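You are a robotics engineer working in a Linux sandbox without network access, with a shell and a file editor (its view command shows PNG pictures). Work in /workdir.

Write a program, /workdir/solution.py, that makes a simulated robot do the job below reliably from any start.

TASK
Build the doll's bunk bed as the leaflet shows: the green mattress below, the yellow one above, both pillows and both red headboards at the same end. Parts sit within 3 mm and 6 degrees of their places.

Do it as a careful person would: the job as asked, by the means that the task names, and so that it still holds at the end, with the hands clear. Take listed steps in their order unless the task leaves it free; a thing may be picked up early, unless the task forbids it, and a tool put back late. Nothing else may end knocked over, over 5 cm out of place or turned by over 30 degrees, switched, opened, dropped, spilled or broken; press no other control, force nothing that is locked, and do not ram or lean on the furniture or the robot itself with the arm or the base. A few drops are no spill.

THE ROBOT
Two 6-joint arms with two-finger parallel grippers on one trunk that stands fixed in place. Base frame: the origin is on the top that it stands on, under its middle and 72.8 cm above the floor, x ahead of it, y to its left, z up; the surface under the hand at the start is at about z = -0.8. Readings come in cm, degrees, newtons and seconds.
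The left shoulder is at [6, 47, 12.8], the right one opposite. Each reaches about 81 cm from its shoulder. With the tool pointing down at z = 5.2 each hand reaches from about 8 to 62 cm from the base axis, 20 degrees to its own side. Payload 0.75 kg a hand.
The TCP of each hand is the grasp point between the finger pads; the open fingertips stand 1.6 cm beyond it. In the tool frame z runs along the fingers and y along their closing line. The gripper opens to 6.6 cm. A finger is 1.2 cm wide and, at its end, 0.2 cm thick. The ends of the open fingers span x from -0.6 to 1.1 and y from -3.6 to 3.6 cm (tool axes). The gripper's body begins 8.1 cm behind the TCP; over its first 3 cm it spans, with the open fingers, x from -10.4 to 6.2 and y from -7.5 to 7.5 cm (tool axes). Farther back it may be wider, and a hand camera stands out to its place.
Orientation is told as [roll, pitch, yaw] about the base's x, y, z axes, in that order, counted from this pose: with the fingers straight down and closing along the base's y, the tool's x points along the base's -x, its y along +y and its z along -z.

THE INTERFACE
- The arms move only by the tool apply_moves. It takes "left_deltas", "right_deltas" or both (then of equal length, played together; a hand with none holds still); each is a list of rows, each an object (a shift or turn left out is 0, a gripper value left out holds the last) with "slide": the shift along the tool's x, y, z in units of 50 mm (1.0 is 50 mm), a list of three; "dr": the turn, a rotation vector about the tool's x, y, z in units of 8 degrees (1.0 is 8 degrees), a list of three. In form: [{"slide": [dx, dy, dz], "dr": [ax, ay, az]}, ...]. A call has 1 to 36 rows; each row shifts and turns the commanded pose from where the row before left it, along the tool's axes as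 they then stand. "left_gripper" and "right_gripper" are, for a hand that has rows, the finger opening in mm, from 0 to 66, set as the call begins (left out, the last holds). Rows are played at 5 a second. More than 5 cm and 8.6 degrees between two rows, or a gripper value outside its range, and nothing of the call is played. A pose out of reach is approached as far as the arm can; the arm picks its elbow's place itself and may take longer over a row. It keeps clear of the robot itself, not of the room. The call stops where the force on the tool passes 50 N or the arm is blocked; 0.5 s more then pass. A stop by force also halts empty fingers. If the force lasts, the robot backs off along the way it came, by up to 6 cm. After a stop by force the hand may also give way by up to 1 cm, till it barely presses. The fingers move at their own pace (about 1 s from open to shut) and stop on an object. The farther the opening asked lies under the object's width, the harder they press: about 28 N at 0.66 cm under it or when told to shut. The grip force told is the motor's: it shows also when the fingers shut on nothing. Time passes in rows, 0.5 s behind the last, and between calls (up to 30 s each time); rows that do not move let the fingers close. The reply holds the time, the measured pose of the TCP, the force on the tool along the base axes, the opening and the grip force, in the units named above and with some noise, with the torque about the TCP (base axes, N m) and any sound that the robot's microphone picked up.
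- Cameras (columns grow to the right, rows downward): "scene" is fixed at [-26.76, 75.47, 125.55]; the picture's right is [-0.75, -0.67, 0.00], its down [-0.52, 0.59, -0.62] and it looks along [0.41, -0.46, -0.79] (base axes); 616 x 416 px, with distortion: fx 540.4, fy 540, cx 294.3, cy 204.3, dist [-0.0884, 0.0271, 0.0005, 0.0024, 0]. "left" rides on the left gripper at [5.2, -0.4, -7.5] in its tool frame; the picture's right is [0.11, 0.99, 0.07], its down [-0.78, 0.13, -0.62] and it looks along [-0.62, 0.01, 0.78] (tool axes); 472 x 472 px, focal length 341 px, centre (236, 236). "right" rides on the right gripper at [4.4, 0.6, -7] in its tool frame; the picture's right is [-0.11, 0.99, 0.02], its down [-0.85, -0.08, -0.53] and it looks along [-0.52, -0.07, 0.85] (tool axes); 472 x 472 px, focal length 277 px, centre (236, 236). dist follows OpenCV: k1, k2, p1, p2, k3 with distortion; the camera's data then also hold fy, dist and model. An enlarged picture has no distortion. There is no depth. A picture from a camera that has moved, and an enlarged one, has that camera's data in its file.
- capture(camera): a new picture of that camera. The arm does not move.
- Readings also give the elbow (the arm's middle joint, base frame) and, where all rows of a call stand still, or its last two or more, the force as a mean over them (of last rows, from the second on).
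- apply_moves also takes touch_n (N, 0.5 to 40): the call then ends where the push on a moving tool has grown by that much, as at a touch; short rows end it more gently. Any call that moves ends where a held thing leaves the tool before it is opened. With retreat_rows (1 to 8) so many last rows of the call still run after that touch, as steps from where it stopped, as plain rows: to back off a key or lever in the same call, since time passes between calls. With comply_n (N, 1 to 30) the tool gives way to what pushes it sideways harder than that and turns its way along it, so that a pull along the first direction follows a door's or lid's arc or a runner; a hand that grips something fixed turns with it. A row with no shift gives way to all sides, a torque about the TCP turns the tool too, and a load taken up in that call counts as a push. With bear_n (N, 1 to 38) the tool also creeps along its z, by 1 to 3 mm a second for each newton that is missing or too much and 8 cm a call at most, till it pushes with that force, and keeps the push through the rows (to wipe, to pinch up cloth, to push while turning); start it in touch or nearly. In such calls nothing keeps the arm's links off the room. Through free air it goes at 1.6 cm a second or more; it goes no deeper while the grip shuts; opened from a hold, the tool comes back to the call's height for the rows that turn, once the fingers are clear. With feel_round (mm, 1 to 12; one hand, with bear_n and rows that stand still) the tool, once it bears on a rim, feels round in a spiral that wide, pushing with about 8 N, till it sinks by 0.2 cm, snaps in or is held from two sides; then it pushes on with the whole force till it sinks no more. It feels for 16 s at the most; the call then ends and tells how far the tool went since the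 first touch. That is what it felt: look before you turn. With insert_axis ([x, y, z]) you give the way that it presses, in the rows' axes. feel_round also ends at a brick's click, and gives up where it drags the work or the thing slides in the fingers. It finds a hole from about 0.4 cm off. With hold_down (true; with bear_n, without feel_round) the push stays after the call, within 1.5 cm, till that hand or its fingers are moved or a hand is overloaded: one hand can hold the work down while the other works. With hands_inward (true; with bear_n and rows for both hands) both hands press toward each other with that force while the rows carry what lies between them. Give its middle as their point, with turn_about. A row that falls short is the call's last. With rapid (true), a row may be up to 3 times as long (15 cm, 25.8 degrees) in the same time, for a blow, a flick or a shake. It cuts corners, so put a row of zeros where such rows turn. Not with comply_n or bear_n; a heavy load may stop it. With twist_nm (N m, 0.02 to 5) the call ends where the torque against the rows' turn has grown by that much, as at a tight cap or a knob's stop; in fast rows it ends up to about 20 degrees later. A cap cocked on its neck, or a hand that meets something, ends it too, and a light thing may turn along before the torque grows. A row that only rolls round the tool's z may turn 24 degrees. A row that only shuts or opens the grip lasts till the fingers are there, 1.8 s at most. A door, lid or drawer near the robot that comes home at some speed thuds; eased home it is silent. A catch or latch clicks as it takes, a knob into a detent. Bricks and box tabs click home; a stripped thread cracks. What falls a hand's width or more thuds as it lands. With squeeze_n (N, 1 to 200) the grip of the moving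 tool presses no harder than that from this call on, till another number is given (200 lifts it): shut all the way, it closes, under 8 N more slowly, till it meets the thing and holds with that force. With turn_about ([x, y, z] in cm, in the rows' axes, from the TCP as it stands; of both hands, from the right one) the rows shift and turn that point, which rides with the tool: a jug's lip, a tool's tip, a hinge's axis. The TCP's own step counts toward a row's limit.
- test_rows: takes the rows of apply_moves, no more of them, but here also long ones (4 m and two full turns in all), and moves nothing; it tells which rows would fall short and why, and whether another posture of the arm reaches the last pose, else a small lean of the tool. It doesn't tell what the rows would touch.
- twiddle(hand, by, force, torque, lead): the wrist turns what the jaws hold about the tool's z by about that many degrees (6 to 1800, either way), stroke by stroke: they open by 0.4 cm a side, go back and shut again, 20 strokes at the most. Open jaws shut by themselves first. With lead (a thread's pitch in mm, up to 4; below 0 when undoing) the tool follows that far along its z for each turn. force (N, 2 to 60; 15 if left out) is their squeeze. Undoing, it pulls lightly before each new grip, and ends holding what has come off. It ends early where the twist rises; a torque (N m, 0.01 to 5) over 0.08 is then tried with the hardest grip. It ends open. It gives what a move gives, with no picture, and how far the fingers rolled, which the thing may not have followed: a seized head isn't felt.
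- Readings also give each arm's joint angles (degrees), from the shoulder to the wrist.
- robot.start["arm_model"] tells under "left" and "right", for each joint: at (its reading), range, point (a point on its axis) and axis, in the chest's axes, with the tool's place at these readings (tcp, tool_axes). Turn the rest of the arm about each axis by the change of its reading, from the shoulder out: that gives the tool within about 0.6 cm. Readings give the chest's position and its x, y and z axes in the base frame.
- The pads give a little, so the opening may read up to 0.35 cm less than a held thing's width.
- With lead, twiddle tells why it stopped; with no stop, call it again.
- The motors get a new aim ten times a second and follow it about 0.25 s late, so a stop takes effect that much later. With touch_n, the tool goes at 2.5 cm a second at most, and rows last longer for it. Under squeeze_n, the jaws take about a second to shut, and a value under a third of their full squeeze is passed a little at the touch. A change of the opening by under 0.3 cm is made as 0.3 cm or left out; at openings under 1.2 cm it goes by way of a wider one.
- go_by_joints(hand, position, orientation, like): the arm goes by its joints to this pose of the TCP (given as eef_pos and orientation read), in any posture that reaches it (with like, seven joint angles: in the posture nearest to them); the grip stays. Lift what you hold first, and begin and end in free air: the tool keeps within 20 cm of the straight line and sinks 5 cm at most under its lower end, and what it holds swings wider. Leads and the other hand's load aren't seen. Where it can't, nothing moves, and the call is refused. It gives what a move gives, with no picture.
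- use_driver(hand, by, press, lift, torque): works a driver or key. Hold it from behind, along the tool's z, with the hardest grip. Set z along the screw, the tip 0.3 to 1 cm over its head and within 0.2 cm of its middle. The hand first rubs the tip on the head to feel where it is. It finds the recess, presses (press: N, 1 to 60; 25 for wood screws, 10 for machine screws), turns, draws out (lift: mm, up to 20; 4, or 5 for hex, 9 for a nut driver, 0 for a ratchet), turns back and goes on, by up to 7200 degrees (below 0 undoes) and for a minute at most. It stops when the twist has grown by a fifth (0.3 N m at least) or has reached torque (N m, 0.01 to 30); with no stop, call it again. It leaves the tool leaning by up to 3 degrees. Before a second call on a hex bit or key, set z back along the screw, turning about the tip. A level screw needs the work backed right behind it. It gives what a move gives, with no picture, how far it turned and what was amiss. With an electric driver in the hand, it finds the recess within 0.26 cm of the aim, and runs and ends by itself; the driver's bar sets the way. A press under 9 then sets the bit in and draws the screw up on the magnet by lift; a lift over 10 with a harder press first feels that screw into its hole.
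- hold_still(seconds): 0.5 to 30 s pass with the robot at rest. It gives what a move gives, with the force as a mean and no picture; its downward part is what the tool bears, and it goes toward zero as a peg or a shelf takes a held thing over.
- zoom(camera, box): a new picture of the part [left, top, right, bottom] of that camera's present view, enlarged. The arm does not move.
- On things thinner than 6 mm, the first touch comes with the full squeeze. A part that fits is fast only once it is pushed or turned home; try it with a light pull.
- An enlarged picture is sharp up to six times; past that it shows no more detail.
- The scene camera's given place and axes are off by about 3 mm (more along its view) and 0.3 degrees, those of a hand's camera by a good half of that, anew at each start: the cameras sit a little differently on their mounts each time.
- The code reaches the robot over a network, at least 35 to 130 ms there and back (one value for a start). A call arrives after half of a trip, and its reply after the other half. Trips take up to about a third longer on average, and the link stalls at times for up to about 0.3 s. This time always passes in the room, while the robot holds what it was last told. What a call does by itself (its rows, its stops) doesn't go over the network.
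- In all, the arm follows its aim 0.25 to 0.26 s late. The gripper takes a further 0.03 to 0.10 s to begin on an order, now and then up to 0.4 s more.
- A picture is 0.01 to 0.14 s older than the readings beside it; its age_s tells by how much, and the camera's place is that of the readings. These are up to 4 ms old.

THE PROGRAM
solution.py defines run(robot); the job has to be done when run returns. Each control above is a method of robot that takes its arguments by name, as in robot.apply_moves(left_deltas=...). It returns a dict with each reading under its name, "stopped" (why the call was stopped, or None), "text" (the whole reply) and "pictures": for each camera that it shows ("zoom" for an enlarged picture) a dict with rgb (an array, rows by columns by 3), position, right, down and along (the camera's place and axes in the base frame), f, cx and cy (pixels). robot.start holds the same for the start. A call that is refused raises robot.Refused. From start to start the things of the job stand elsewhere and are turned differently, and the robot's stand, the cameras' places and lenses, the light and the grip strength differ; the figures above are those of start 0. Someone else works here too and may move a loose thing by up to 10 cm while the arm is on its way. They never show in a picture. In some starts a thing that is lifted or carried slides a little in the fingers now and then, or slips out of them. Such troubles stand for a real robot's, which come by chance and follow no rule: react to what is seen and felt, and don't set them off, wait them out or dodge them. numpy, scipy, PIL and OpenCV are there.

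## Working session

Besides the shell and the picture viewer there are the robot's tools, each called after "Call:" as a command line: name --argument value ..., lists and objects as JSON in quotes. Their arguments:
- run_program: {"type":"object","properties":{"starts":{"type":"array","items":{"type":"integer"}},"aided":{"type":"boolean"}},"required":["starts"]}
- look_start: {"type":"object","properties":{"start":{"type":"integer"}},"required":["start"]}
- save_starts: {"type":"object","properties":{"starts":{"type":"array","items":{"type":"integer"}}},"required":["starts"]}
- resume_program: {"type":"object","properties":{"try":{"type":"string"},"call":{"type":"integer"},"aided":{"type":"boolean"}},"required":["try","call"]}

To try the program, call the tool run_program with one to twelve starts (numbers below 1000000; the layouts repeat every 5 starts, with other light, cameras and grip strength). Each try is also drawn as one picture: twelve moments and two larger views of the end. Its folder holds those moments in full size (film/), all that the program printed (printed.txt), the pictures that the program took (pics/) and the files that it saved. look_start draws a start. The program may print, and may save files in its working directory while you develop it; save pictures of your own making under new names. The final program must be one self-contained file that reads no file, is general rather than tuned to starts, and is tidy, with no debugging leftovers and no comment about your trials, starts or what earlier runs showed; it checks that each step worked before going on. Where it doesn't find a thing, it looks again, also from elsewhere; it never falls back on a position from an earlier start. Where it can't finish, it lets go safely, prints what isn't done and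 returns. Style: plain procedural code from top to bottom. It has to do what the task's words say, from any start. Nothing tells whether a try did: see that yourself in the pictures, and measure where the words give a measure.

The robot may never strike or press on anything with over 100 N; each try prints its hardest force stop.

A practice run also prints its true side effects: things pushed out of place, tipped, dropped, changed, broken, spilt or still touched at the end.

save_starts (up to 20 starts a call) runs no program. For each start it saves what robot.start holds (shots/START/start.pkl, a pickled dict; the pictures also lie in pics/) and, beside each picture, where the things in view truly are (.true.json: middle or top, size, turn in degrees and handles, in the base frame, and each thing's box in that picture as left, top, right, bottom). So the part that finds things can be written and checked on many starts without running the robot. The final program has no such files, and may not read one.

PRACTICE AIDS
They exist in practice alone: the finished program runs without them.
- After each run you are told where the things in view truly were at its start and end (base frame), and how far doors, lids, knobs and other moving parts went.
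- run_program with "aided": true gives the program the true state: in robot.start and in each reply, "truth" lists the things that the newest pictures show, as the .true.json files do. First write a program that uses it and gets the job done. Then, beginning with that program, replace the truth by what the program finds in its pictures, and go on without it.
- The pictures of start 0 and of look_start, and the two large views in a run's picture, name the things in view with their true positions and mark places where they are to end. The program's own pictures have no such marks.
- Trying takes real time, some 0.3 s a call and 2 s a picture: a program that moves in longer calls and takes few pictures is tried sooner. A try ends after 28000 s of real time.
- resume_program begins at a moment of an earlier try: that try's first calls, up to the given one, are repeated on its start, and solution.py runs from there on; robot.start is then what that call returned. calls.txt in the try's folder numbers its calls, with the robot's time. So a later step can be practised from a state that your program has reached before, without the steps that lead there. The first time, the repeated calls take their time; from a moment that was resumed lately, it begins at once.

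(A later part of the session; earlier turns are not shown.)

View /workdir/pics/m.png

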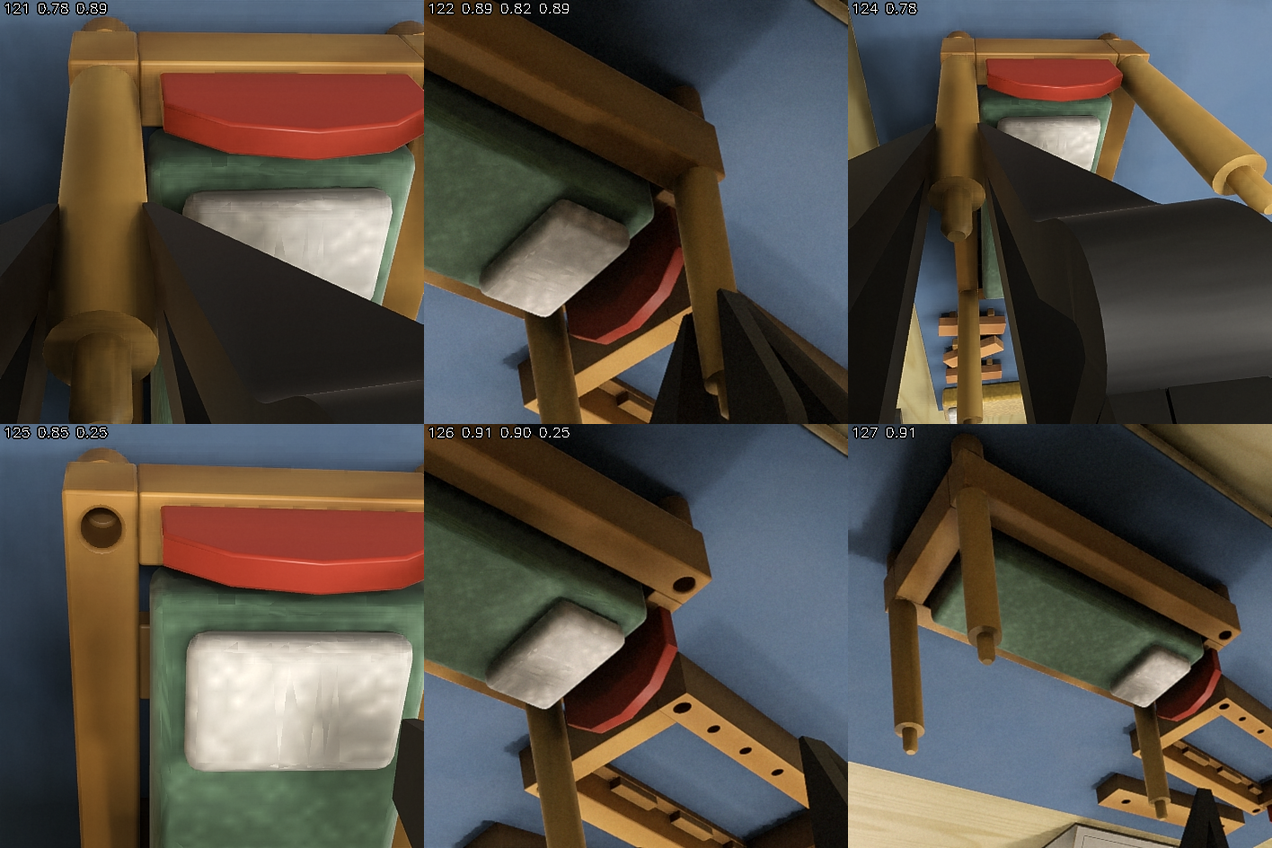

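```bash
cd /workdir && cat src/d_4_work.py
```

```text
# ---------------------------------------------------------------- picking up

APPROACH, SHUT = 3.5, 0.3


def frame_of(job, kind):
    return next(thing for thing in job['things'] if thing['kind'] == kind)


def seat_of(job, step):
    return frame_of(job, step[1])['pose'] @ shift(*np.multiply(step[2], job['size']))


def awkwardness(job, arm, tool, opening, points):
    """How near a tool pose is to the arm's limits and to other things; infinite if it won't do."""
    joints = min(joint_room(arm, tool), joint_room(arm, raised(tool, APPROACH))) if tool[2, 2] < -0.3 else 0
    if joints < 1:
        return np.inf
    boxes = hand_boxes(opening)
    fingers, body = boxes[boxes[:, 5] > -4], boxes[boxes[:, 5] <= -4]
    at_fingers = min(gap(points, fingers, tool), room_left(carry(tool, box_corners(fingers)), job['board'] - 0.2))
    at_body = min(gap(points, body, tool), room_left(carry(tool, box_corners(body)), job['board']))
    if at_fingers < -0.4 or at_body < 0.2:
        return np.inf
    return max(0, 1 - joints / 12) + 2 * max(0, 0.5 - at_fingers) + 2 * max(0, 1.5 - at_body)


def watcher_points(job, arm, seat):
    """The room that an arm needs to watch a seat: its hand, with a margin, and half of its line of sight."""
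    tool = watch_pose(job, arm)
    eye = (tool @ camera_mount(arm))[:3, 3]
    sight = seat[:3, 3] - eye
    return np.vstack([hand_points(tool) + 2 * unit(sight), np.linspace(eye, eye + sight / 2, 12)])


def off_the_ground(job, thing, tool):
    """The tool drawn back till its tips are clear of what the thing rests on."""
    half = width_of(job, thing) / 2 + 0.5
    tips = carry(tool, list(product((PAD - 0.6, PAD + 0.6), (-half, half), [TIP])))
    too_low = max(spots_of(job, thing)[:, 2].min(), job['board']) + 0.05 - tips[:, 2].min()
    return tool @ shift(0, 0, max(too_low, 0) / min(tool[2, 2], -0.3))


def plan_grip(job, thing, seat):
    """The easiest way to hold a thing both where it is and in its seat:
    (cost, arm, its turn as it lies, tool pose in the part, its turn in the seat)."""
    def to_take(tool):
        shallow = off_the_ground(job, thing, tool)
        lost = apart(tool, shallow, 0)
        if lost > kind['bite'] + 0.3:
            return np.inf
        return lost + awkwardness(job, arm, shallow, min(width + 1.6, 6.6), points)

    def to_seat(tool):
        return awkwardness(job, arm, tool, width + 0.5, np.vstack([points, watched[arm['side']]]))

    def options(T, effort):
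        tools = [(same, T @ same @ grip) for same in kind['same']]
        rated = [(effort(tool), same, tool) for same, tool in tools if tool[2, 2] < -0.3]
        return [(cost, same, joints_for(arm, tool)) for cost, same, tool in rated if cost < np.inf]

    kind, points, width, plans = KINDS[thing['kind']], obstacles(job, thing), width_of(job, thing), []
    watched = {side: watcher_points(job, other_arm(job, arm), seat) for side, arm in job['arms'].items()}
    for arm, (point, yaw), lean in product(job['arms'].values(), kind['grips'], range(-65, 66, 5)):
        grip = (shift(*np.multiply(point, job['size'])) @ turn(0, 0, yaw) @ DOWN @ turn(0, lean, 0)
                @ shift(-PAD, 0, kind['bite'] - TIP))
        cost, takes = abs(lean + 5) / 25 + max(0, lean - 5, -25 - lean) / 10, options(thing['pose'], to_take)
        for take, put in product(takes, takes and options(seat, to_seat)):
            twist = abs(take[2][5] - put[2][5]) + abs(take[2][3]) + abs(put[2][3]) + abs(put[2][5]) / 4
            plans.append((cost + take[0] + put[0] + twist / 200, arm, take[1], grip, put[1]))
    return min(plans, key=lambda plan: plan[0], default=None)


def look_closely(job, arm, thing):
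    """Updates a loose thing's pose from the hand's camera, or forgets it. True if it is about where it was."""
    before = thing['pose']
    T, score = fit_loose(job, thing, [before], snap(job, arm, spots_of(job, thing)), True)
    if score < 0.6:
        forget(job, thing)
        return False
    thing['pose'] = T
    return apart(T, before, 5) < 1.3


def widest_opening(job, arm, openings, but=None):
    """The first of these openings that the fingers have room for, or else the last."""
    points, tool = obstacles(job, but), tool_pose(arm)
    return next((opening for opening in openings if gap(points, hand_boxes(opening), tool) > 0.5), openings[-1])


def open_wide(job, arm):
    """Opens the fingers as far as there is room, so that they hide little from the camera."""
    opening = widest_opening(job, arm, (6.6, 5.5, 4.5, 3.5, 0))
    if opening > arm['opening'] + 0.4:
        set_grip(job, arm, opening)


def let_go(job, arm, thing):
    """Stops pressing, eases the grip so that the thing doesn't spring away, and draws the open fingers off it."""
    held = max(arm['opening'], width_of(job, thing))
    opening = widest_opening(job, arm, np.minimum(held + np.array([2.4, 1.8, 1.2, 0.7]), 6.6), thing)
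    play(job, arm, [resting_aim(arm)], 1)
    for squeeze in (12, 5, 2):
        play(job, arm, [], 3, squeeze_n=squeeze)
    for _ in range(4):
        set_grip(job, arm, opening)
        if arm['opening'] > opening - 0.2:
            break
        # Fingers that are hemmed in must not lift what they press against, nor the thing itself.
        set_grip(job, arm, arm['opening'] - 0.05)
        if arm['opening'] > held + 0.3:
            break
        move(job, arm, tool_pose(arm) @ shift(0, 0, -0.4), free=False)
    play(job, arm, [], 1, squeeze_n=200)
    move(job, arm, within_reach(arm, tool_pose(arm) @ shift(0, 0, -APPROACH)), pace=1.2, free=False)
    open_wide(job, arm)


def pick_up(job, arm, thing, grip):
    """True once the thing hangs in the fingers."""
    width = width_of(job, thing)
    if not travel(job, arm, thing['pose'] @ grip @ shift(0, 0, -APPROACH)):
        return False
    open_wide(job, arm)
    if not look_closely(job, arm, thing):
        return False
    goal = off_the_ground(job, thing, thing['pose'] @ grip)
    for allowed in (0.2, 0.25, 0.3, 0.4):
        move(job, arm, goal @ shift(0, 0, -2.5), opening=width + 1.6)
        move(job, arm, goal, pace=0.8, free=False)
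        miss = apart(tool_pose(arm), goal, 0)
        if miss <= allowed:
            set_grip(job, arm, width - 0.4 if soft(thing) else 0)
        if not allowed < miss < 0.8:
            break
    if not holds(job, arm, thing):
        let_go(job, arm, thing)
        return False
    thing['origin'] = thing['pose']
    thing['grip'] = thing['as_taken'] = inv(thing['pose']) @ tool_pose(arm)
    up = thing['pose'][:3, 2] if thing['pose'][2, 2] > 0.99 else np.array([0, 0, 1])
    move(job, arm, shift(*APPROACH * up) @ tool_pose(arm), pace=0.8)
    return arm['opening'] > SHUT


def put_back(job, arm, thing):
    """Returns the held thing to where it was taken from. Where the hand has no room to make up for a swing,
    it goes back as it came, and the thing is pushed straight as it lands."""
    thing['pose'], tool = thing['origin'], thing['origin'] @ thing['grip']
    if awkwardness(job, arm, tool, arm['opening'], obstacles(job, thing)) == np.inf:
        tool = thing['origin'] @ thing['as_taken']
    if travel(job, arm, raised(tool, APPROACH), thing):
        move(job, arm, tool, pace=0.6, free=False)
    let_go(job, arm, thing)


# ---------------------------------------------------------------- watching the bed


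def built(job):
    return [thing for thing in job['things'] if thing['seated']]


def bed_spots(job):
    return np.vstack([spots_of(job, thing) for thing in built(job)])


def top_frame(job):
    """The highest frame of the bed so far, and its shape with the posts that stand."""
    frame = max((thing for thing in built(job) if 'frame' in thing['kind']), key=lambda thing: thing['pose'][2, 3])
    rods = [rod + (inv(frame['pose']) @ post['pose'])[[0, 1, 3, 2, 2], [3, 3, 0, 3, 3]]
            for post in built(job) if post['kind'] == 'post' for rod in job['shapes']['post']['rods']]
    return frame, dict(job['shapes'][frame['kind']], rods=np.reshape(rods, (-1, 5)))


def follow_bed(job, arm, closer=()):
    """Looks at the whole bed and takes over any shift of it; False if it isn't to be seen."""
    def refit(guess, pictures):
        change = guess @ inv(frame['pose'])
        covers = [(cover, change @ T) for cover, T in covers_for(job, frame)]
        return fit(shape, guess, pictures, (0.3, 0.3, 0.03, 0.15, 0.15, 1.5), 0.5, covers)

    frame, shape = top_frame(job)
    T, score = refit(frame['pose'], [snap(job, arm, bed_spots(job)), *closer])
    if score < 0.55:
        picture, upright = snap(job, arm), shift(*-frame['pose'][:2, 3], 0) @ frame['pose']
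        guesses = candidates(shape, [turn(0, 0, yaw) @ upright for yaw in range(-60, 61, 4)], picture, T[:3, 3], 12)
        rough = [refit(guess, [picture])[::-1] for _, guess in guesses + [(score, T)]]
        for _, guess in best_apart(rough, 3, 1, 5):
            close = snap(job, arm, carry(guess @ inv(frame['pose']), bed_spots(job)))
            T, score = max((T, score), refit(guess, [close]), key=lambda pair: pair[1])
    if score >= 0.55:
        change = shift(*T[:2, 3], frame['pose'][2, 3]) @ turn(0, 0, heading(T[:, 0])) @ inv(frame['pose'])
        job['bed'] = change @ job['bed']
        for thing in built(job):
            thing['pose'] = change @ thing['pose']
    return score >= 0.55


def two_views(job, arm, thing, step):
    """Pictures of a part and its seat from both hands, made to agree by the frame that both show; none if the bed
    isn't to be seen. What the hands disagree by is kept as the arm's bias."""
    (frame, shape), own, seat, around = top_frame(job), job['shapes'][thing['kind']], seat_of(job, step), bed_spots(job)
    around = around[box_distances(own['bounds'], carry(inv(seat), around)).min(1) < 4]
    near, far = (snap(job, each, np.vstack([spots_of(job, thing), carry(seat, own['spots']), around]))
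                 for each in (arm, other_arm(job, arm)))
    near['full_tint'] = 0.45
    if not follow_bed(job, other_arm(job, arm), [far]):
        return []
    covers, bias = covers_for(job, frame), shift(*0.8 * arm['bias'])
    T, _ = fit(shape, frame['pose'], [far], (0.04, 0.04, 0.04, 0.2, 0.2, 0.2), 0.15, covers, seat)
    far['camera'] = frame['pose'] @ inv(T) @ far['camera']
    pictures, covers = [near, snap(job, arm, bed_spots(job))], [(cover, bias @ T) for cover, T in covers]
    T, score = fit(shape, bias @ frame['pose'], pictures, (0.07, 0.07, 0.05, 0.15, 0.15, 0.3), 0.25, covers, seat)
    change = frame['pose'] @ inv(T) if score > 0.5 else inv(bias)
    arm['bias'] = (inv(change) @ seat - seat)[:3, 3]
    near['camera'] = change @ near['camera']
    near['covers'] = [(fingers, change @ tool) for fingers, tool in near['covers']]
    return [near, far]


# ---------------------------------------------------------------- seating


def measure_grip(job, arm, thing, step, in_the_open):
    """Sees how the part sits in the fingers; False if it isn't to be seen in them.
    Only `in_the_open` does enough of it show to tell a large slide."""
    thing['pose'] = tool_pose(arm) @ inv(thing['grip'])
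    pictures = holds(job, arm, thing) and two_views(job, arm, thing, step)
    if not pictures:
        return False
    shape, covers, tool = job['shapes'][thing['kind']], covers_for(job, thing), tool_pose(arm)
    T, score = fit(shape, thing['pose'], pictures, (0.3, 0.15, 0.3, 1.5, 4, 1.5), 0.35, covers, tool)
    for enough, swings in ((0.68, (-8, 0, 8)), (0.55, (-32, -24, -16, 16, 24, 32))):
        if in_the_open and score < enough:
            slides = [tool @ shift(x, 0, z) @ turn(0, swing, 0) @ inv(thing['grip'])
                      for x, z, swing in product((-0.6, 0, 0.6), (-0.5, 0, 0.6), swings)]
            slid, better = best_fit(shape, [T] + slides, pictures, (0.5, 0.15, 0.5, 1.5, 8, 1.5), 0.5, covers, tool)
            T, score = (slid, better) if better > score + 0.05 else (T, score)
    if score < (0.5 if in_the_open else 0.45):
        return False
    grip = inv(T) @ tool
    if soft(thing):
        # Foam bends in the fingers: what is seen counts half, and the tips have to stay over the rails.
        grip = thing['grip'] @ from_six(to_six(inv(thing['grip']) @ grip) / 2)
        grip[2, 3] = max(grip[2, 3], TIP + 1.4)
    thing['pose'], thing['grip'] = T, grip
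    return True


def key_offsets(job, thing, seat, T):
    """Where the keys of a part at pose T are from their seated places, along the bed's axes."""
    keys = np.multiply(KINDS[thing['kind']]['keys'], job['size'])
    return (carry(T, keys) - carry(seat, keys)) @ job['bed'][:3, :3]


def way_in(job, step, same=np.eye(4), aside=(0, 0, 0)):
    return [seat_of(job, step) @ shift(*aside) @ T @ same for T in KINDS[step[0]].get('way', ONE_WAY)]


def ease_in(job, arm, thing, way):
    """Lines the held part up just over its seat and feels its way in; False if it got stuck."""
    def offsets(q):
        return key_offsets(job, thing, way[0], true_tool(arm['side'], arm['errors'], q) @ inv(thing['grip']))

    def height():
        return offsets(arm['q'])[:, 2].mean()

    kind = KINDS[thing['kind']]
    gates, tools = np.multiply(kind['gates'], job['size']), [T @ thing['grip'] for T in way]
    for allowed in np.arange(0.6, 1.7, 0.1):
        move(job, arm, raised(tools[0], gates[0] + 2.2), raised(tools[0], gates[0] + 0.35), pace=1)
        aside = offsets(sunk(arm, height() - gates[0]))[:, :2]
        if not holds(job, arm, thing):
            return False
        if norm(aside / kind['play'], axis=1).max() < allowed:
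            break
    else:
        return False
    for gate in gates:
        for _ in range(2):
            sink(job, arm, max(height() - gate, 0) + (kind['probe'] or 0.5))
            if not kind['probe'] or height() < gate - 0.25:
                break
        else:
            return False
    for tool in tools[1:-1] + [raised(tools[-1], -0.25)]:
        move(job, arm, tool, pace=0.35, free=False)
    return True


def seat_part(job, arm, thing, step, same):
    """Carries the held part to its seat and lowers it in; where it sticks, the aim spirals outwards.
    True once it is in, still held."""
    def over_seat(height, ahead=0):
        return way_in(job, step, same, (0, ahead, kind['gates'][0] + height))[0] @ thing['grip']

    def well_held():
        """A part that has swung awkwardly in the fingers is better taken anew, if it is easy to put down."""
        if not measure_grip(job, arm, thing, step, True):
            return False
        tool = way_in(job, step, same)[-1] @ thing['grip']
        swing = norm(to_six(inv(thing['as_taken']) @ thing['grip'])[3:])
        if kind['holder'] or swing < 10:
            return joint_room(arm, tool) > -3
        return swing < 25 and awkwardness(job, arm, tool, arm['opening'], obstacles(job, thing)) < np.inf

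    def is_in():
        if not measure_grip(job, arm, thing, step, False):
            return False
        heights = key_offsets(job, thing, seat_of(job, step) @ same, thing['pose'])[:, 2]
        return heights.max() < min(kind['gates'][-1] - 0.24, 0.58)

    kind = KINDS[thing['kind']]
    if not holds(job, arm, thing) or not follow_bed(job, other_arm(job, arm)):
        return False
    for attempt in range(36):
        if attempt % 6 == 0 and not (travel(job, arm, over_seat(2.5, kind.get('stand_off', 0)), thing) and well_held()):
            return False
        move(job, arm, over_seat(2.5), over_seat(0.7), pace=1)
        if not well_held():
            return False
        aside = np.sqrt(attempt % 18) * turn(0, 0, 137.5 * attempt + 132.5)[:3, 0] * (*kind['doubt'], 0)
        if ease_in(job, arm, thing, way_in(job, step, same, aside)) and (soft(thing) or is_in()):
            return True
        move(job, arm, raised(tool_pose(arm), 1.5), pace=1, free=False)
    return False


def sits_right(job, arm, thing, step, same):
    """Whether a part that was let go is in its seat, by a second look if need be. One that is gone is forgotten."""
    shape, seen = job['shapes'][thing['kind']], False
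    for _ in range(2):
        pictures, seat = two_views(job, arm, thing, step), seat_of(job, step) @ same
        if pictures:
            T, score = best_fit(shape, [thing['pose'], seat], pictures, (0.3, 0.3, 0.3, 2, 2, 2), 0.5,
                                covers_for(job, thing))
            if score > 0.5:
                thing['pose'], offsets, seen = T, key_offsets(job, thing, seat, T), True
                aside, above = (0.3, 0.4) if soft(thing) else (0.45, 0.25)
                if norm(offsets.mean(0) / (aside, aside, 0.22)) < 1 and offsets[:, 2].max() < above:
                    return True
        move(job, arm, within_reach(arm, raised(tool_pose(arm), 4)))
        open_wide(job, arm)
    if not seen:
        forget(job, thing)
    return False


def posts_stand(job):
    """Looks from both sides whether the posts are still in their holes, and forgets those that aren't."""
    pictures = [snap(job, arm, bed_spots(job)) for arm in job['arms'].values()
                if stand_by(job, arm) and follow_bed(job, arm)]
    for post in [thing for thing in built(job) if thing['kind'] == 'post']:
        scores = [fit(job['shapes']['post'], post['pose'], [picture], (0.15, 0.15, 0.05, 1, 1, 1), 0.3,
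                      covers_for(job, post))[1] for picture in pictures]
        if scores and np.mean(scores) < 0.42:
            forget(job, post)
    return not missing(job, 'post')


def try_step(job, step):
    """One go at a step of the leaflet."""
    def loose():
        return [thing for thing in job['things'] if thing['kind'] == step[0] and not thing['seated']]

    if step[0] == 'upper frame' and not posts_stand(job):
        return
    search(job, step[0])
    plans = [(plan, thing) for thing in loose() if (plan := plan_grip(job, thing, way_in(job, step)[-1]))]
    if not plans:
        for thing in loose():
            forget(job, thing)
        return
    (_, arm, lying, grip, same), thing = min(plans, key=lambda pair: pair[0][0] - 9 * ('grip' in pair[1]))
    thing['pose'] = thing['pose'] @ lying
    if not stand_by(job, other_arm(job, arm)) or not pick_up(job, arm, thing, grip):
        return
    if seat_part(job, arm, thing, step, same):
        let_go(job, arm, thing)
        if sits_right(job, arm, thing, step, same):
            thing['seated'], thing['pose'] = step, seat_of(job, step)
    elif arm['opening'] > SHUT:
        put_back(job, arm, thing)
    else:
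        thing['pose'] = tool_pose(arm) @ inv(thing['grip'])
        forget(job, thing)
        let_go(job, arm, thing)


def steps_left(job):
    return [step for step in STEPS if not any(thing['seated'] == step for thing in job['things'])]


def run(robot):
    job = start_job(robot)
    arms = list(job['arms'].values())
    if not any(calibrate(job, order) for order in (arms, arms[::-1], arms)):
        print('Not done: the lower frame was not found, so nothing was built.')
        return
    survey(job, [kind for kind in KINDS if kind != 'lower frame'], BOARD_PLACES, (0, 1), False, 0.74)
    tried = []
    while steps_left(job) and tried.count(steps_left(job)[0]) < 8:
        tried.append(steps_left(job)[0])
        try_step(job, tried[-1])
    for arm in arms:
        stand_by(job, arm)
    if steps_left(job):
        print('Not done:', ', '.join(step[0] for step in steps_left(job)))
```

```bash
cd /workdir && cat src/a_base.py src/b_shapes.py
```

```text
"""Builds the doll's bunk bed in the leaflet's order. Lengths are in cm, angles in degrees."""
from itertools import product

import cv2
import numpy as np
from numpy.linalg import inv, norm
from scipy.spatial.transform import Rotation

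# ---------------------------------------------------------------- poses


def pose(rotation, position):
    T = np.eye(4)
    T[:3, :3], T[:3, 3] = rotation, position
    return T


def shift(x, y, z):
    return pose(np.eye(3), (x, y, z))


def turn(x, y, z):
    return pose(cv2.Rodrigues(np.radians([x, y, z]))[0], (0, 0, 0))


def from_six(six):
    return shift(*six[:3]) @ turn(*six[3:])


def to_six(T):
    return np.r_[T[:3, 3], Rotation.from_matrix(T[:3, :3]).as_rotvec(degrees=True)]


def tipped(pivot, x, y):
    return shift(*pivot) @ turn(x, y, 0) @ shift(*np.negative(pivot))


def carry(T, points):
    return np.asarray(points, float) @ T[:3, :3].T + T[:3, 3]


def unit(v):
    return v / np.maximum(norm(v, axis=-1, keepdims=True), 1e-12)


def heading(v):
    return np.degrees(np.arctan2(v[1], v[0]))


def raised(T, height):
    return shift(0, 0, height) @ T


# ---------------------------------------------------------------- arm model

SHOULDER = {'left': np.array([6, 47, 12.8]), 'right': np.array([6, -47, 12.8])}
UPPER_ARM, FOREARM, HAND_LENGTH = 30.594, 30.0, 19.98
JOINT_LOW = np.array([-150, -150, 18, -120, 15, -170])
JOINT_HIGH = np.array([150, -12, 150, 120, 119, 170])
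# A joint's aim must lead it by SAG * load, plus FRICTION + LOAD_FRICTION * |load| along its way.
SAG = np.array([0, -0.81, -0.353, -1.548, -1.627, 0])
FRICTION = np.array([0.164, 0.395, 0.275, 0.116, 0.213, 0.184])
LOAD_FRICTION = np.array([0, 0.388, 0.131, 0.88, 0, 0])
# Spread of an arm's errors: joint zeros, flex of shoulder and elbow, its foot, its camera's mount.
ERROR_SPREAD = np.array([3, 2, 2, 4, 4, 4, 0.6, 0.6, 0.3, 0.3, 0.3, 0.4, 0.4, 0.01,
                         0.2, 0.2, 0.25, 0.2, 0.2, 0.2])


def arm_links(side, q):
    """Frames of the upper arm, the forearm, the wrist and the tool."""
    upper = shift(*SHOULDER[side]) @ turn(0, 0, q[0]) @ turn(0, q[1], 0)
    fore = upper @ shift(UPPER_ARM, 0, 0) @ turn(0, q[2], 0)
    wrist = fore @ shift(FOREARM, 0, 0) @ turn(q[3], 0, 0) @ turn(0, q[4], 0)
    return upper, fore, wrist, wrist @ shift(HAND_LENGTH, 0, 0) @ turn(q[5], 0, 0) @ turn(0, 90, 0)


def forward(side, q):
    return arm_links(side, q)[3]


def inverse(side, T, least_bend=0):
    """The joints for a tool pose. Out of reach, the arm points at it with its elbow at `least_bend`."""
    wrist = T[:3, 3] - HAND_LENGTH * T[:3, 2] - SHOULDER[side]
    span = norm(wrist)
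    bend = np.arccos(np.clip((span ** 2 - UPPER_ARM ** 2 - FOREARM ** 2) / (2 * UPPER_ARM * FOREARM),
                             -1, np.cos(np.radians(least_bend))))
    lift = -np.arcsin(wrist[2] / span) - np.arctan2(FOREARM * np.sin(bend), UPPER_ARM + FOREARM * np.cos(bend))
    M = (turn(0, 0, heading(wrist)) @ turn(0, np.degrees(lift + bend), 0)).T @ T @ turn(0, -90, 0)
    return np.degrees([np.arctan2(wrist[1], wrist[0]), lift, bend, np.arctan2(M[1, 0], -M[2, 0]),
                       np.arccos(np.clip(M[0, 0], -1, 1)), np.arctan2(M[0, 1], M[0, 2])])


def joint_loads(side, q):
    """Gravity's moment about each joint, in kg m."""
    upper, fore, wrist, tool = arm_links(side, q)
    masses = [(1.214, fore[:3, 3]), (2.175, wrist[:3, 3]), (1.0, tool[:3, 3])]
    loads = np.zeros(6)
    for i, at, axis, first in ((1, upper, upper[:3, 1], 0), (2, fore, fore[:3, 1], 1),
                               (3, wrist, fore[:3, 0], 2), (4, wrist, wrist[:3, 1], 2)):
        lever = sum(mass * (place - at[:3, 3]) for mass, place in masses[first:])
        loads[i] = 0.01 * (axis[1] * lever[0] - axis[0] * lever[1])
    return loads


def arm_foot(side, errors):
    return shift(*SHOULDER[side]) @ from_six(errors[8:14]) @ shift(*-SHOULDER[side])


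def joint_errors(errors, loads):
    return errors[:6] + np.r_[0, errors[6:8] * (loads[1:3] - (1.5, 0.9)), 0, 0, 0]


def true_tool(side, errors, q):
    """Where the tool really is when the motors read q."""
    return arm_foot(side, errors) @ forward(side, q + joint_errors(errors, joint_loads(side, q)))


def tool_pose(arm):
    return true_tool(arm['side'], arm['errors'], arm['q'])


def camera_mount(arm):
    return arm['mount'] @ from_six(arm['errors'][14:])


def joints_for(arm, tool):
    q = inverse(arm['side'], inv(arm_foot(arm['side'], arm['errors'])) @ tool)
    return q - joint_errors(arm['errors'], joint_loads(arm['side'], q - arm['errors'][:6]))


def joint_room(arm, tool):
    """Degrees left to the nearest joint limit; below zero the pose is out of reach."""
    q = inverse(arm['side'], inv(arm_foot(arm['side'], arm['errors'])) @ tool) - arm['errors'][:6]
    return min((q - JOINT_LOW).min(), (JOINT_HIGH - q).min())


# ---------------------------------------------------------------- moving


def read_pose(reply, side):
    rotation = Rotation.from_euler('xyz', reply[side + '_orientation'], degrees=True).as_matrix()
    return pose(rotation @ np.diag([-1, 1, -1]), reply[side + '_eef_pos'])


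def take_readings(job, reply):
    for side, arm in job['arms'].items():
        arm['q'] = inverse(side, read_pose(reply, side))
        arm['opening'], arm['squeeze'] = reply[side + '_opening'], reply[side + '_grasp_force']
    job['reply'] = reply.get('text', '')


def lead(side, q, sense):
    """The joint aims that hold the arm at q while its joints turn in this sense."""
    loads = joint_loads(side, q)
    return q + SAG * loads + sense * (FRICTION + LOAD_FRICTION * np.abs(loads))


def resting_aim(arm):
    return forward(arm['side'], lead(arm['side'], arm['q'], 0))


def play(job, arm, aims, rest, opening=None, **grip):
    """Sends the arm's aim through these poses; False if it was refused, was stopped or fell short."""
    rows = []
    for aim in aims:
        step = to_six(inv(arm['aim']) @ aim)
        for left in range(int(max(norm(step[:3]) / 4.7, norm(step[3:]) / 8.2)) + 1, 0, -1):
            step = to_six(inv(arm['aim']) @ aim) / left
            slide, spin = np.round(step[:3] / 5, 3), np.round(step[3:] / 8, 3)
            rows.append({'slide': slide.tolist(), 'dr': spin.tolist()})
            arm['aim'] = arm['aim'] @ from_six(np.r_[slide * 5, spin * 8])
    rows += [{'slide': [0, 0, 0]}] * rest
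    if opening is not None:
        grip[arm['side'] + '_gripper'] = float(np.clip(10 * opening, 0, 66))
    for first in range(0, len(rows), 36):
        try:
            reply = job['robot'].apply_moves(**{arm['side'] + '_deltas': rows[first:first + 36]}, **grip)
        except job['robot'].Refused:
            reply = dict(job['robot'].hold_still(seconds=0.5), stopped='refused')
        take_readings(job, reply)
        if reply['stopped'] or 'out of reach' in reply['text']:
            arm['aim'] = resting_aim(arm)
            return False
    return True


def between(side, start, goal, share):
    """A pose on the way between two postures: the TCP goes straight, the wrist turns evenly."""
    line = (1 - share) * forward(side, start)[:3, 3] + share * forward(side, goal)[:3, 3]
    return pose(forward(side, start + share * (goal - start))[:3, :3], line)


def move(job, arm, *tools, pace=2.5, free=True, opening=None):
    """Takes the tool through these poses, at most `pace` cm a row. What it misses by in free air is learnt."""
    side, aims, last = arm['side'], [], arm['q']
    for tool in tools:
        start, goal = last, joints_for(arm, tool)
        way = norm(forward(side, goal)[:3, 3] - forward(side, start)[:3, 3])
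        count = int(1.5 * max(way / pace, np.abs(goal - start).max() / 7.5)) + 2
        for t in np.arange(1, count + 1) / count:
            q = inverse(side, between(side, start, goal, t * t * (3 - 2 * t)), JOINT_LOW[2] - 3)
            q = np.clip(q, JOINT_LOW - 3, JOINT_HIGH + 3)
            led = lead(side, q, np.clip((q - last) * count ** 2 / 0.05, -1, 1))
            aims.append(forward(side, led))
            last = q
    done = play(job, arm, aims, 2, opening)
    if done and free:
        miss = norm(to_six(inv(forward(side, last)) @ forward(side, arm['q'])) / np.repeat((0.3, 0.9), 3))
        arm['aim'] = forward(side, led + (0.9 - 0.7 / (1 + miss ** 2)) * (arm['q'] - last))
    return done


def sunk(arm, depth):
    """The joints after the shoulder alone has lowered the tool by so much."""
    return arm['q'] + (0, np.degrees(depth / norm(tool_pose(arm)[:2, 3] - SHOULDER[arm['side']][:2])), 0, 0, 0, 0)


def sink(job, arm, depth):
    """Lowers the tool by the shoulder. Friction holds the other joints, so it strays less than in a move."""
    goal = sunk(arm, depth)
    play(job, arm, [forward(arm['side'], lead(arm['side'], goal, np.sign(goal - arm['q'])))], 2)


def set_grip(job, arm, opening):
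    if not play(job, arm, [], 5, opening):
        play(job, arm, [], 3, opening)


# ---------------------------------------------------------------- the parts
# A part's x points to the head end, its y to the bed's front (the rail with the small holes).
# Boxes are (x0, x1, y0, y1, z0, z1, rounding), rods (x, y, radius, z0, z1), holes (x, y, z, radius).

CORNERS = [(x, y) for x in (-8.2, 8.2) for y in (-3.7, 3.7)]
POST_HEIGHT = 7.2
RING = np.array([(np.cos(a), np.sin(a), 0) for a in np.arange(16) * np.pi / 8])
RING_WAY = np.cross((0, 0, 1), RING)

# same: turns that leave it the same.
# stands, lies: (turn about x, turn about y, height over the board) as laid out, and after a fall.
# holder: how deep it stands in one.
# grips (point, tool yaw), width, bite: how it is held.
# gates: heights over its seat at which it meets a narrow place. keys: the points that must pass there.
# play, doubt: their room along x and y, and how far the cameras may be wrong about them.
# probe: how far it is pushed into a gate before it counts as stuck.
# stand_off: it comes down this far in front of the bed.
# way: its poses from its seat as it goes in. The ladder's foot is held off the rails;
# a slat goes in edge first and slides up to the side of its pocket.
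ONE_WAY, TWO_WAYS = [np.eye(4)], [np.eye(4), turn(0, 0, 180)]
MATTRESS = {
    'same': ONE_WAY, 'stands': [(0, 0, 0)], 'lies': [(0, 0, 0)], 'holder': 0,
    'grips': [((0.2, 0, 1.45), 180), ((0.2, 0, 1.45), 0)], 'width': 5.7, 'bite': 0.4,
    'gates': [0.8], 'keys': [(7.3, 0, 0), (-7.3, 0, 0)], 'play': (0.2, 0.15), 'doubt': (0.04, 0.04), 'probe': 0}
KINDS = {
    'lower frame': {'same': ONE_WAY, 'stands': [(0, 0, 3.2)], 'lies': [], 'holder': 0},
    'green mattress': MATTRESS,
    'yellow mattress': MATTRESS,
    'upper frame': {
        'same': ONE_WAY, 'stands': [(0, 0, 2)], 'lies': [(0, 0, 2)], 'holder': 0,
        'grips': [((0, y, -0.65), yaw) for y in (3.7, -3.7) for yaw in (180, 0)], 'width': 1.4, 'bite': 0.65,
        'gates': [1.2], 'keys': [(x, y, -2) for x, y in CORNERS],
        'play': (0.14, 0.14), 'doubt': (0.05, 0.05), 'probe': 0.7},
    'ladder': {
        'same': ONE_WAY, 'stands': [(2.5, 0, 12.45), (-2.5, 0, 12.45)], 'lies': [(-90, 0, 0.3), (84, 0, 1.5)],
        'holder': 2.3, 'grips': [((0, 0, 1.5), -90), ((0, 0, 1.5), 90)], 'width': 3.7, 'bite': 0.7,
        'gates': [1.1], 'keys': [(1.3, -1.08, -1.1), (-1.3, -1.08, -1.1)],
        'play': (0.07, 0.07), 'doubt': (0.045, 0.055), 'probe': 0.5,
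        'stand_off': 2.5, 'way': [tipped((0, -1, -1), 1.8, 0)]},
    'guard rail': {
        'same': TWO_WAYS, 'stands': [(0, 0, 1.6)], 'lies': [(90, 0, 0.5), (-90, 0, 0.5)], 'holder': 1.6,
        'grips': [((0, 0, 2.15), 0)], 'width': 1.0, 'bite': 0.65,
        'gates': [1.1], 'keys': [(3, 0, -1.1), (-3, 0, -1.1)],
        'play': (0.07, 0.07), 'doubt': (0.035, 0.06), 'probe': 0.5},
    'post': {
        'same': [turn(0, 0, yaw) @ turn(flip, 0, 0) for flip in (0, 180) for yaw in range(0, 360, 20)],
        'stands': [(0, 0, 5.2)], 'lies': [(0, 90, 0.7)], 'holder': 1.5,
        'grips': [((0, 0, 2.3), 0)], 'width': 1.4, 'bite': 1.2,
        'gates': [1.2], 'keys': [(0, 0, -4.7)], 'play': (0.12, 0.12), 'doubt': (0.05, 0.05), 'probe': 0},
    'slat': {
        'same': TWO_WAYS, 'stands': [(0, 0, 1.1), (0, 0, 0.4)], 'lies': [(0, 0, 0.4)], 'holder': 0,
        'grips': [((0, 0, 0.05), 90)], 'width': 1.8, 'bite': 0.3,
        'gates': [1.6, 0.65], 'keys': [(x, y, -0.4) for x in (-0.9, 0.9) for y in (-2.95, 2.95)],
        'play': (0.2, 0.07), 'doubt': (0.03, 0.03), 'probe': 0.5,
        'way': [shift(x, 0, 0) @ tipped((-0.87, 0, -0.38), 0, -roll)
                for x, roll in ((0.25, 12), (-0.25, 12), (-0.2, 5))]}}

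# The leaflet's steps: the part, the frame that takes it, and its place in that frame.
STEPS = ([('green mattress', 'lower frame', (0, 0, -0.8))]
         + [('post', 'lower frame', (x, y, POST_HEIGHT / 2)) for x, y in CORNERS]
         + [('upper frame', 'lower frame', (0, 0, POST_HEIGHT + 2))]
         + [('slat', 'upper frame', (x, 0, -1.2)) for x in (5, 0, -5)]
         + [('yellow mattress', 'upper frame', (0, 0, -0.8)), ('guard rail', 'upper frame', (2.6, 3.7, 0)),
            ('ladder', 'upper frame', (-4.5, 4.78, 0))])


def box_distances(boxes, points):
    """Distance of each point from each box, negative inside."""
    out = np.maximum(boxes[:, 0:6:2] - points[:, None], points[:, None] - boxes[:, 1:6:2])
    return norm(np.maximum(out, 0), axis=2) + np.minimum(out.max(2), 0)


def spaced(low, high, step):
    count = max(int((high - low) / step), 1)
    return low + (np.arange(count) + 0.5) * (high - low) / count


def make_shape(size, boxes=(), rods=(), holes=(), curved=(), step=0.25, slack=0.035):
    """Samples edges and coloured spots. The boxes that stand for curved pieces give no edges."""
    solid = np.array([box for _, box in [*boxes, *curved]], float).reshape(-1, 7) * size
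    edges, spots = [], []
    for i, (colour, _) in enumerate([*boxes, *curved]):
        rounding = solid[i, 6]
        low, high = solid[i, 0:6:2] + rounding, solid[i, 1:6:2] - rounding
        rest = np.delete(solid, i, 0)
        for k, sign_a, sign_b in product(range(3), (-1, 1), (-1, 1)):
            way, a, b = np.roll(np.eye(3), -k, 0) * [[1], [sign_a], [sign_b]]
            for along in spaced(low[k] + 0.05, high[k] - 0.05, step):
                core = np.where(way > 0, along, np.where(a + b > 0, high, low))
                if i < len(boxes) and (box_distances(rest, core[None] + (a + b) * rounding) > 0.03).all():
                    edges.append(np.r_[core, way, a, b, rounding])
        for k, end in product(range(3), (0, 1)):
            grid = [[solid[i, 2 * k + end]] if j == k else spaced(low[j], high[j], 3 * step) for j in range(3)]
            spots += [(colour, spot) for spot in product(*grid)]
    for colour, rod in rods:
        x, y, radius, z0, z1 = np.array(rod) * size
        spots += [(colour, spot) for z in spaced(z0, z1, 0.7) for spot in (x, y, z) + RING[::2] * radius]
    points = np.array([spot for _, spot in spots])
    return {'boxes': solid, 'rods': np.array([rod for _, rod in rods]).reshape(-1, 5) * size,
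            'holes': np.array(holes).reshape(-1, 4) * size, 'edges': np.array(edges).reshape(-1, 13),
            'spots': points, 'colours': np.array([colour for colour, _ in spots]),
            'middle': (points.min(0) + points.max(0)) / 2, 'slack': slack,
            'bounds': np.vstack([solid] + [size * np.array([x - r, x + r, y - r, y + r, z0, z1, 0])
                                           for _, (x, y, r, z0, z1) in rods])}


def make_shapes(size):
    def painted(colour, pieces):
        return [(colour, piece) for piece in pieces]

    frame = painted('wood', [(-8.9, 8.9, 3, 4.4, -2, 0, 0.03), (-8.9, 8.9, -4.4, -3, -2, 0, 0.03),
                             (7.5, 8.9, -3, 3, -2, 0, 0.03), (-8.9, -7.5, -3, 3, -2, 0, 0.03)])
    frame += painted('red', [(7.8, 8.6, -2.7, 2.7, 0, 1.4, 0.03)])
    arch = painted('red', [(7.8, 8.6, -half, half, low, high, 0)
                           for half, low, high in ((2.7, 1.4, 2), (2.2, 2, 2.5), (1.4, 2.5, 2.8))])
    sockets = [(x, y, 0, 0.37) for x, y in CORNERS]
    base = painted('wood', [(x - 0.9, x + 0.9, -3, 3, -1.6, -0.8, 0.03) for x in (-5, 0, 5)])
    ledges = painted('wood', [(-7.5, 7.5, y, y + 0.6, -2, -1.63, 0.03) for y in (-3, 2.4)])
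    ledges += painted('wood', [(x0, x1, y, y + 0.6, -1.63, -1.15, 0.03) for y in (-3, 2.4)
                               for x0, x1 in ((-7.5, -6), (-4, -1), (1, 4), (6, 7.5))])
    stiles = [(x - 0.45, x + 0.45, -0.31, 0.31, -12.15, 2.2, 0.1) for x in (-1.4, 1.4)]
    hooks = [(x - 0.45, x + 0.45, -1.54, -0.28, 0, 1.2, 0.08) for x in (-1.3, 1.3)]
    rungs = [(-1.3, 1.3, -0.26, 0.26, z - 0.27, z + 0.27, 0.1) for z in 2.19 * np.arange(5) - 10.17]
    shapes = {
        'lower frame': make_shape(size, frame + base, holes=sockets, curved=arch),
        'upper frame': make_shape(size, frame + ledges, curved=arch,
                                  holes=sockets + [(x, 3.7, 0, 0.26) for x in (5.6, -0.4, -3.2, -5.8)]),
        'post': make_shape(size, rods=painted('wood', [(0, 0, 0.7, -3.6, 3.6), (0, 0, 0.34, 3.6, 4.7),
                                                       (0, 0, 0.34, -4.7, -3.6)])),
        'slat': make_shape(size, painted('wood', [(-0.9, 0.9, -2.95, 2.95, -0.4, 0.4, 0.06)]), step=0.15),
        'guard rail': make_shape(size, painted('white', [(-4, 4, -0.5, 0.5, 1.5, 2.8, 0.15),
                                                         (2.5, 3.5, -0.5, 0.5, 0, 1.6, 0.05),
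                                                         (-3.5, -2.5, -0.5, 0.5, 0, 1.6, 0.05)]),
                                 painted('wood', [(x, 0, 0.2, -1.1, 0) for x in (-3, 3)]), step=0.15),
        'ladder': make_shape(size, painted('white', stiles + hooks + rungs),
                             painted('wood', [(x, -1.08, 0.21, -1.1, 0) for x in (-1.3, 1.3)]), step=0.2)}
    for colour in ('green', 'yellow'):
        shapes[colour + ' mattress'] = make_shape(size, [(colour, (-7.3, 7.3, -2.85, 2.85, 0, 1.95, 0.3)),
                                                         ('white', (3.7, 6.7, -2.2, 2.2, 1.6, 2.7, 0.25))], slack=0.1)
    return shapes
```

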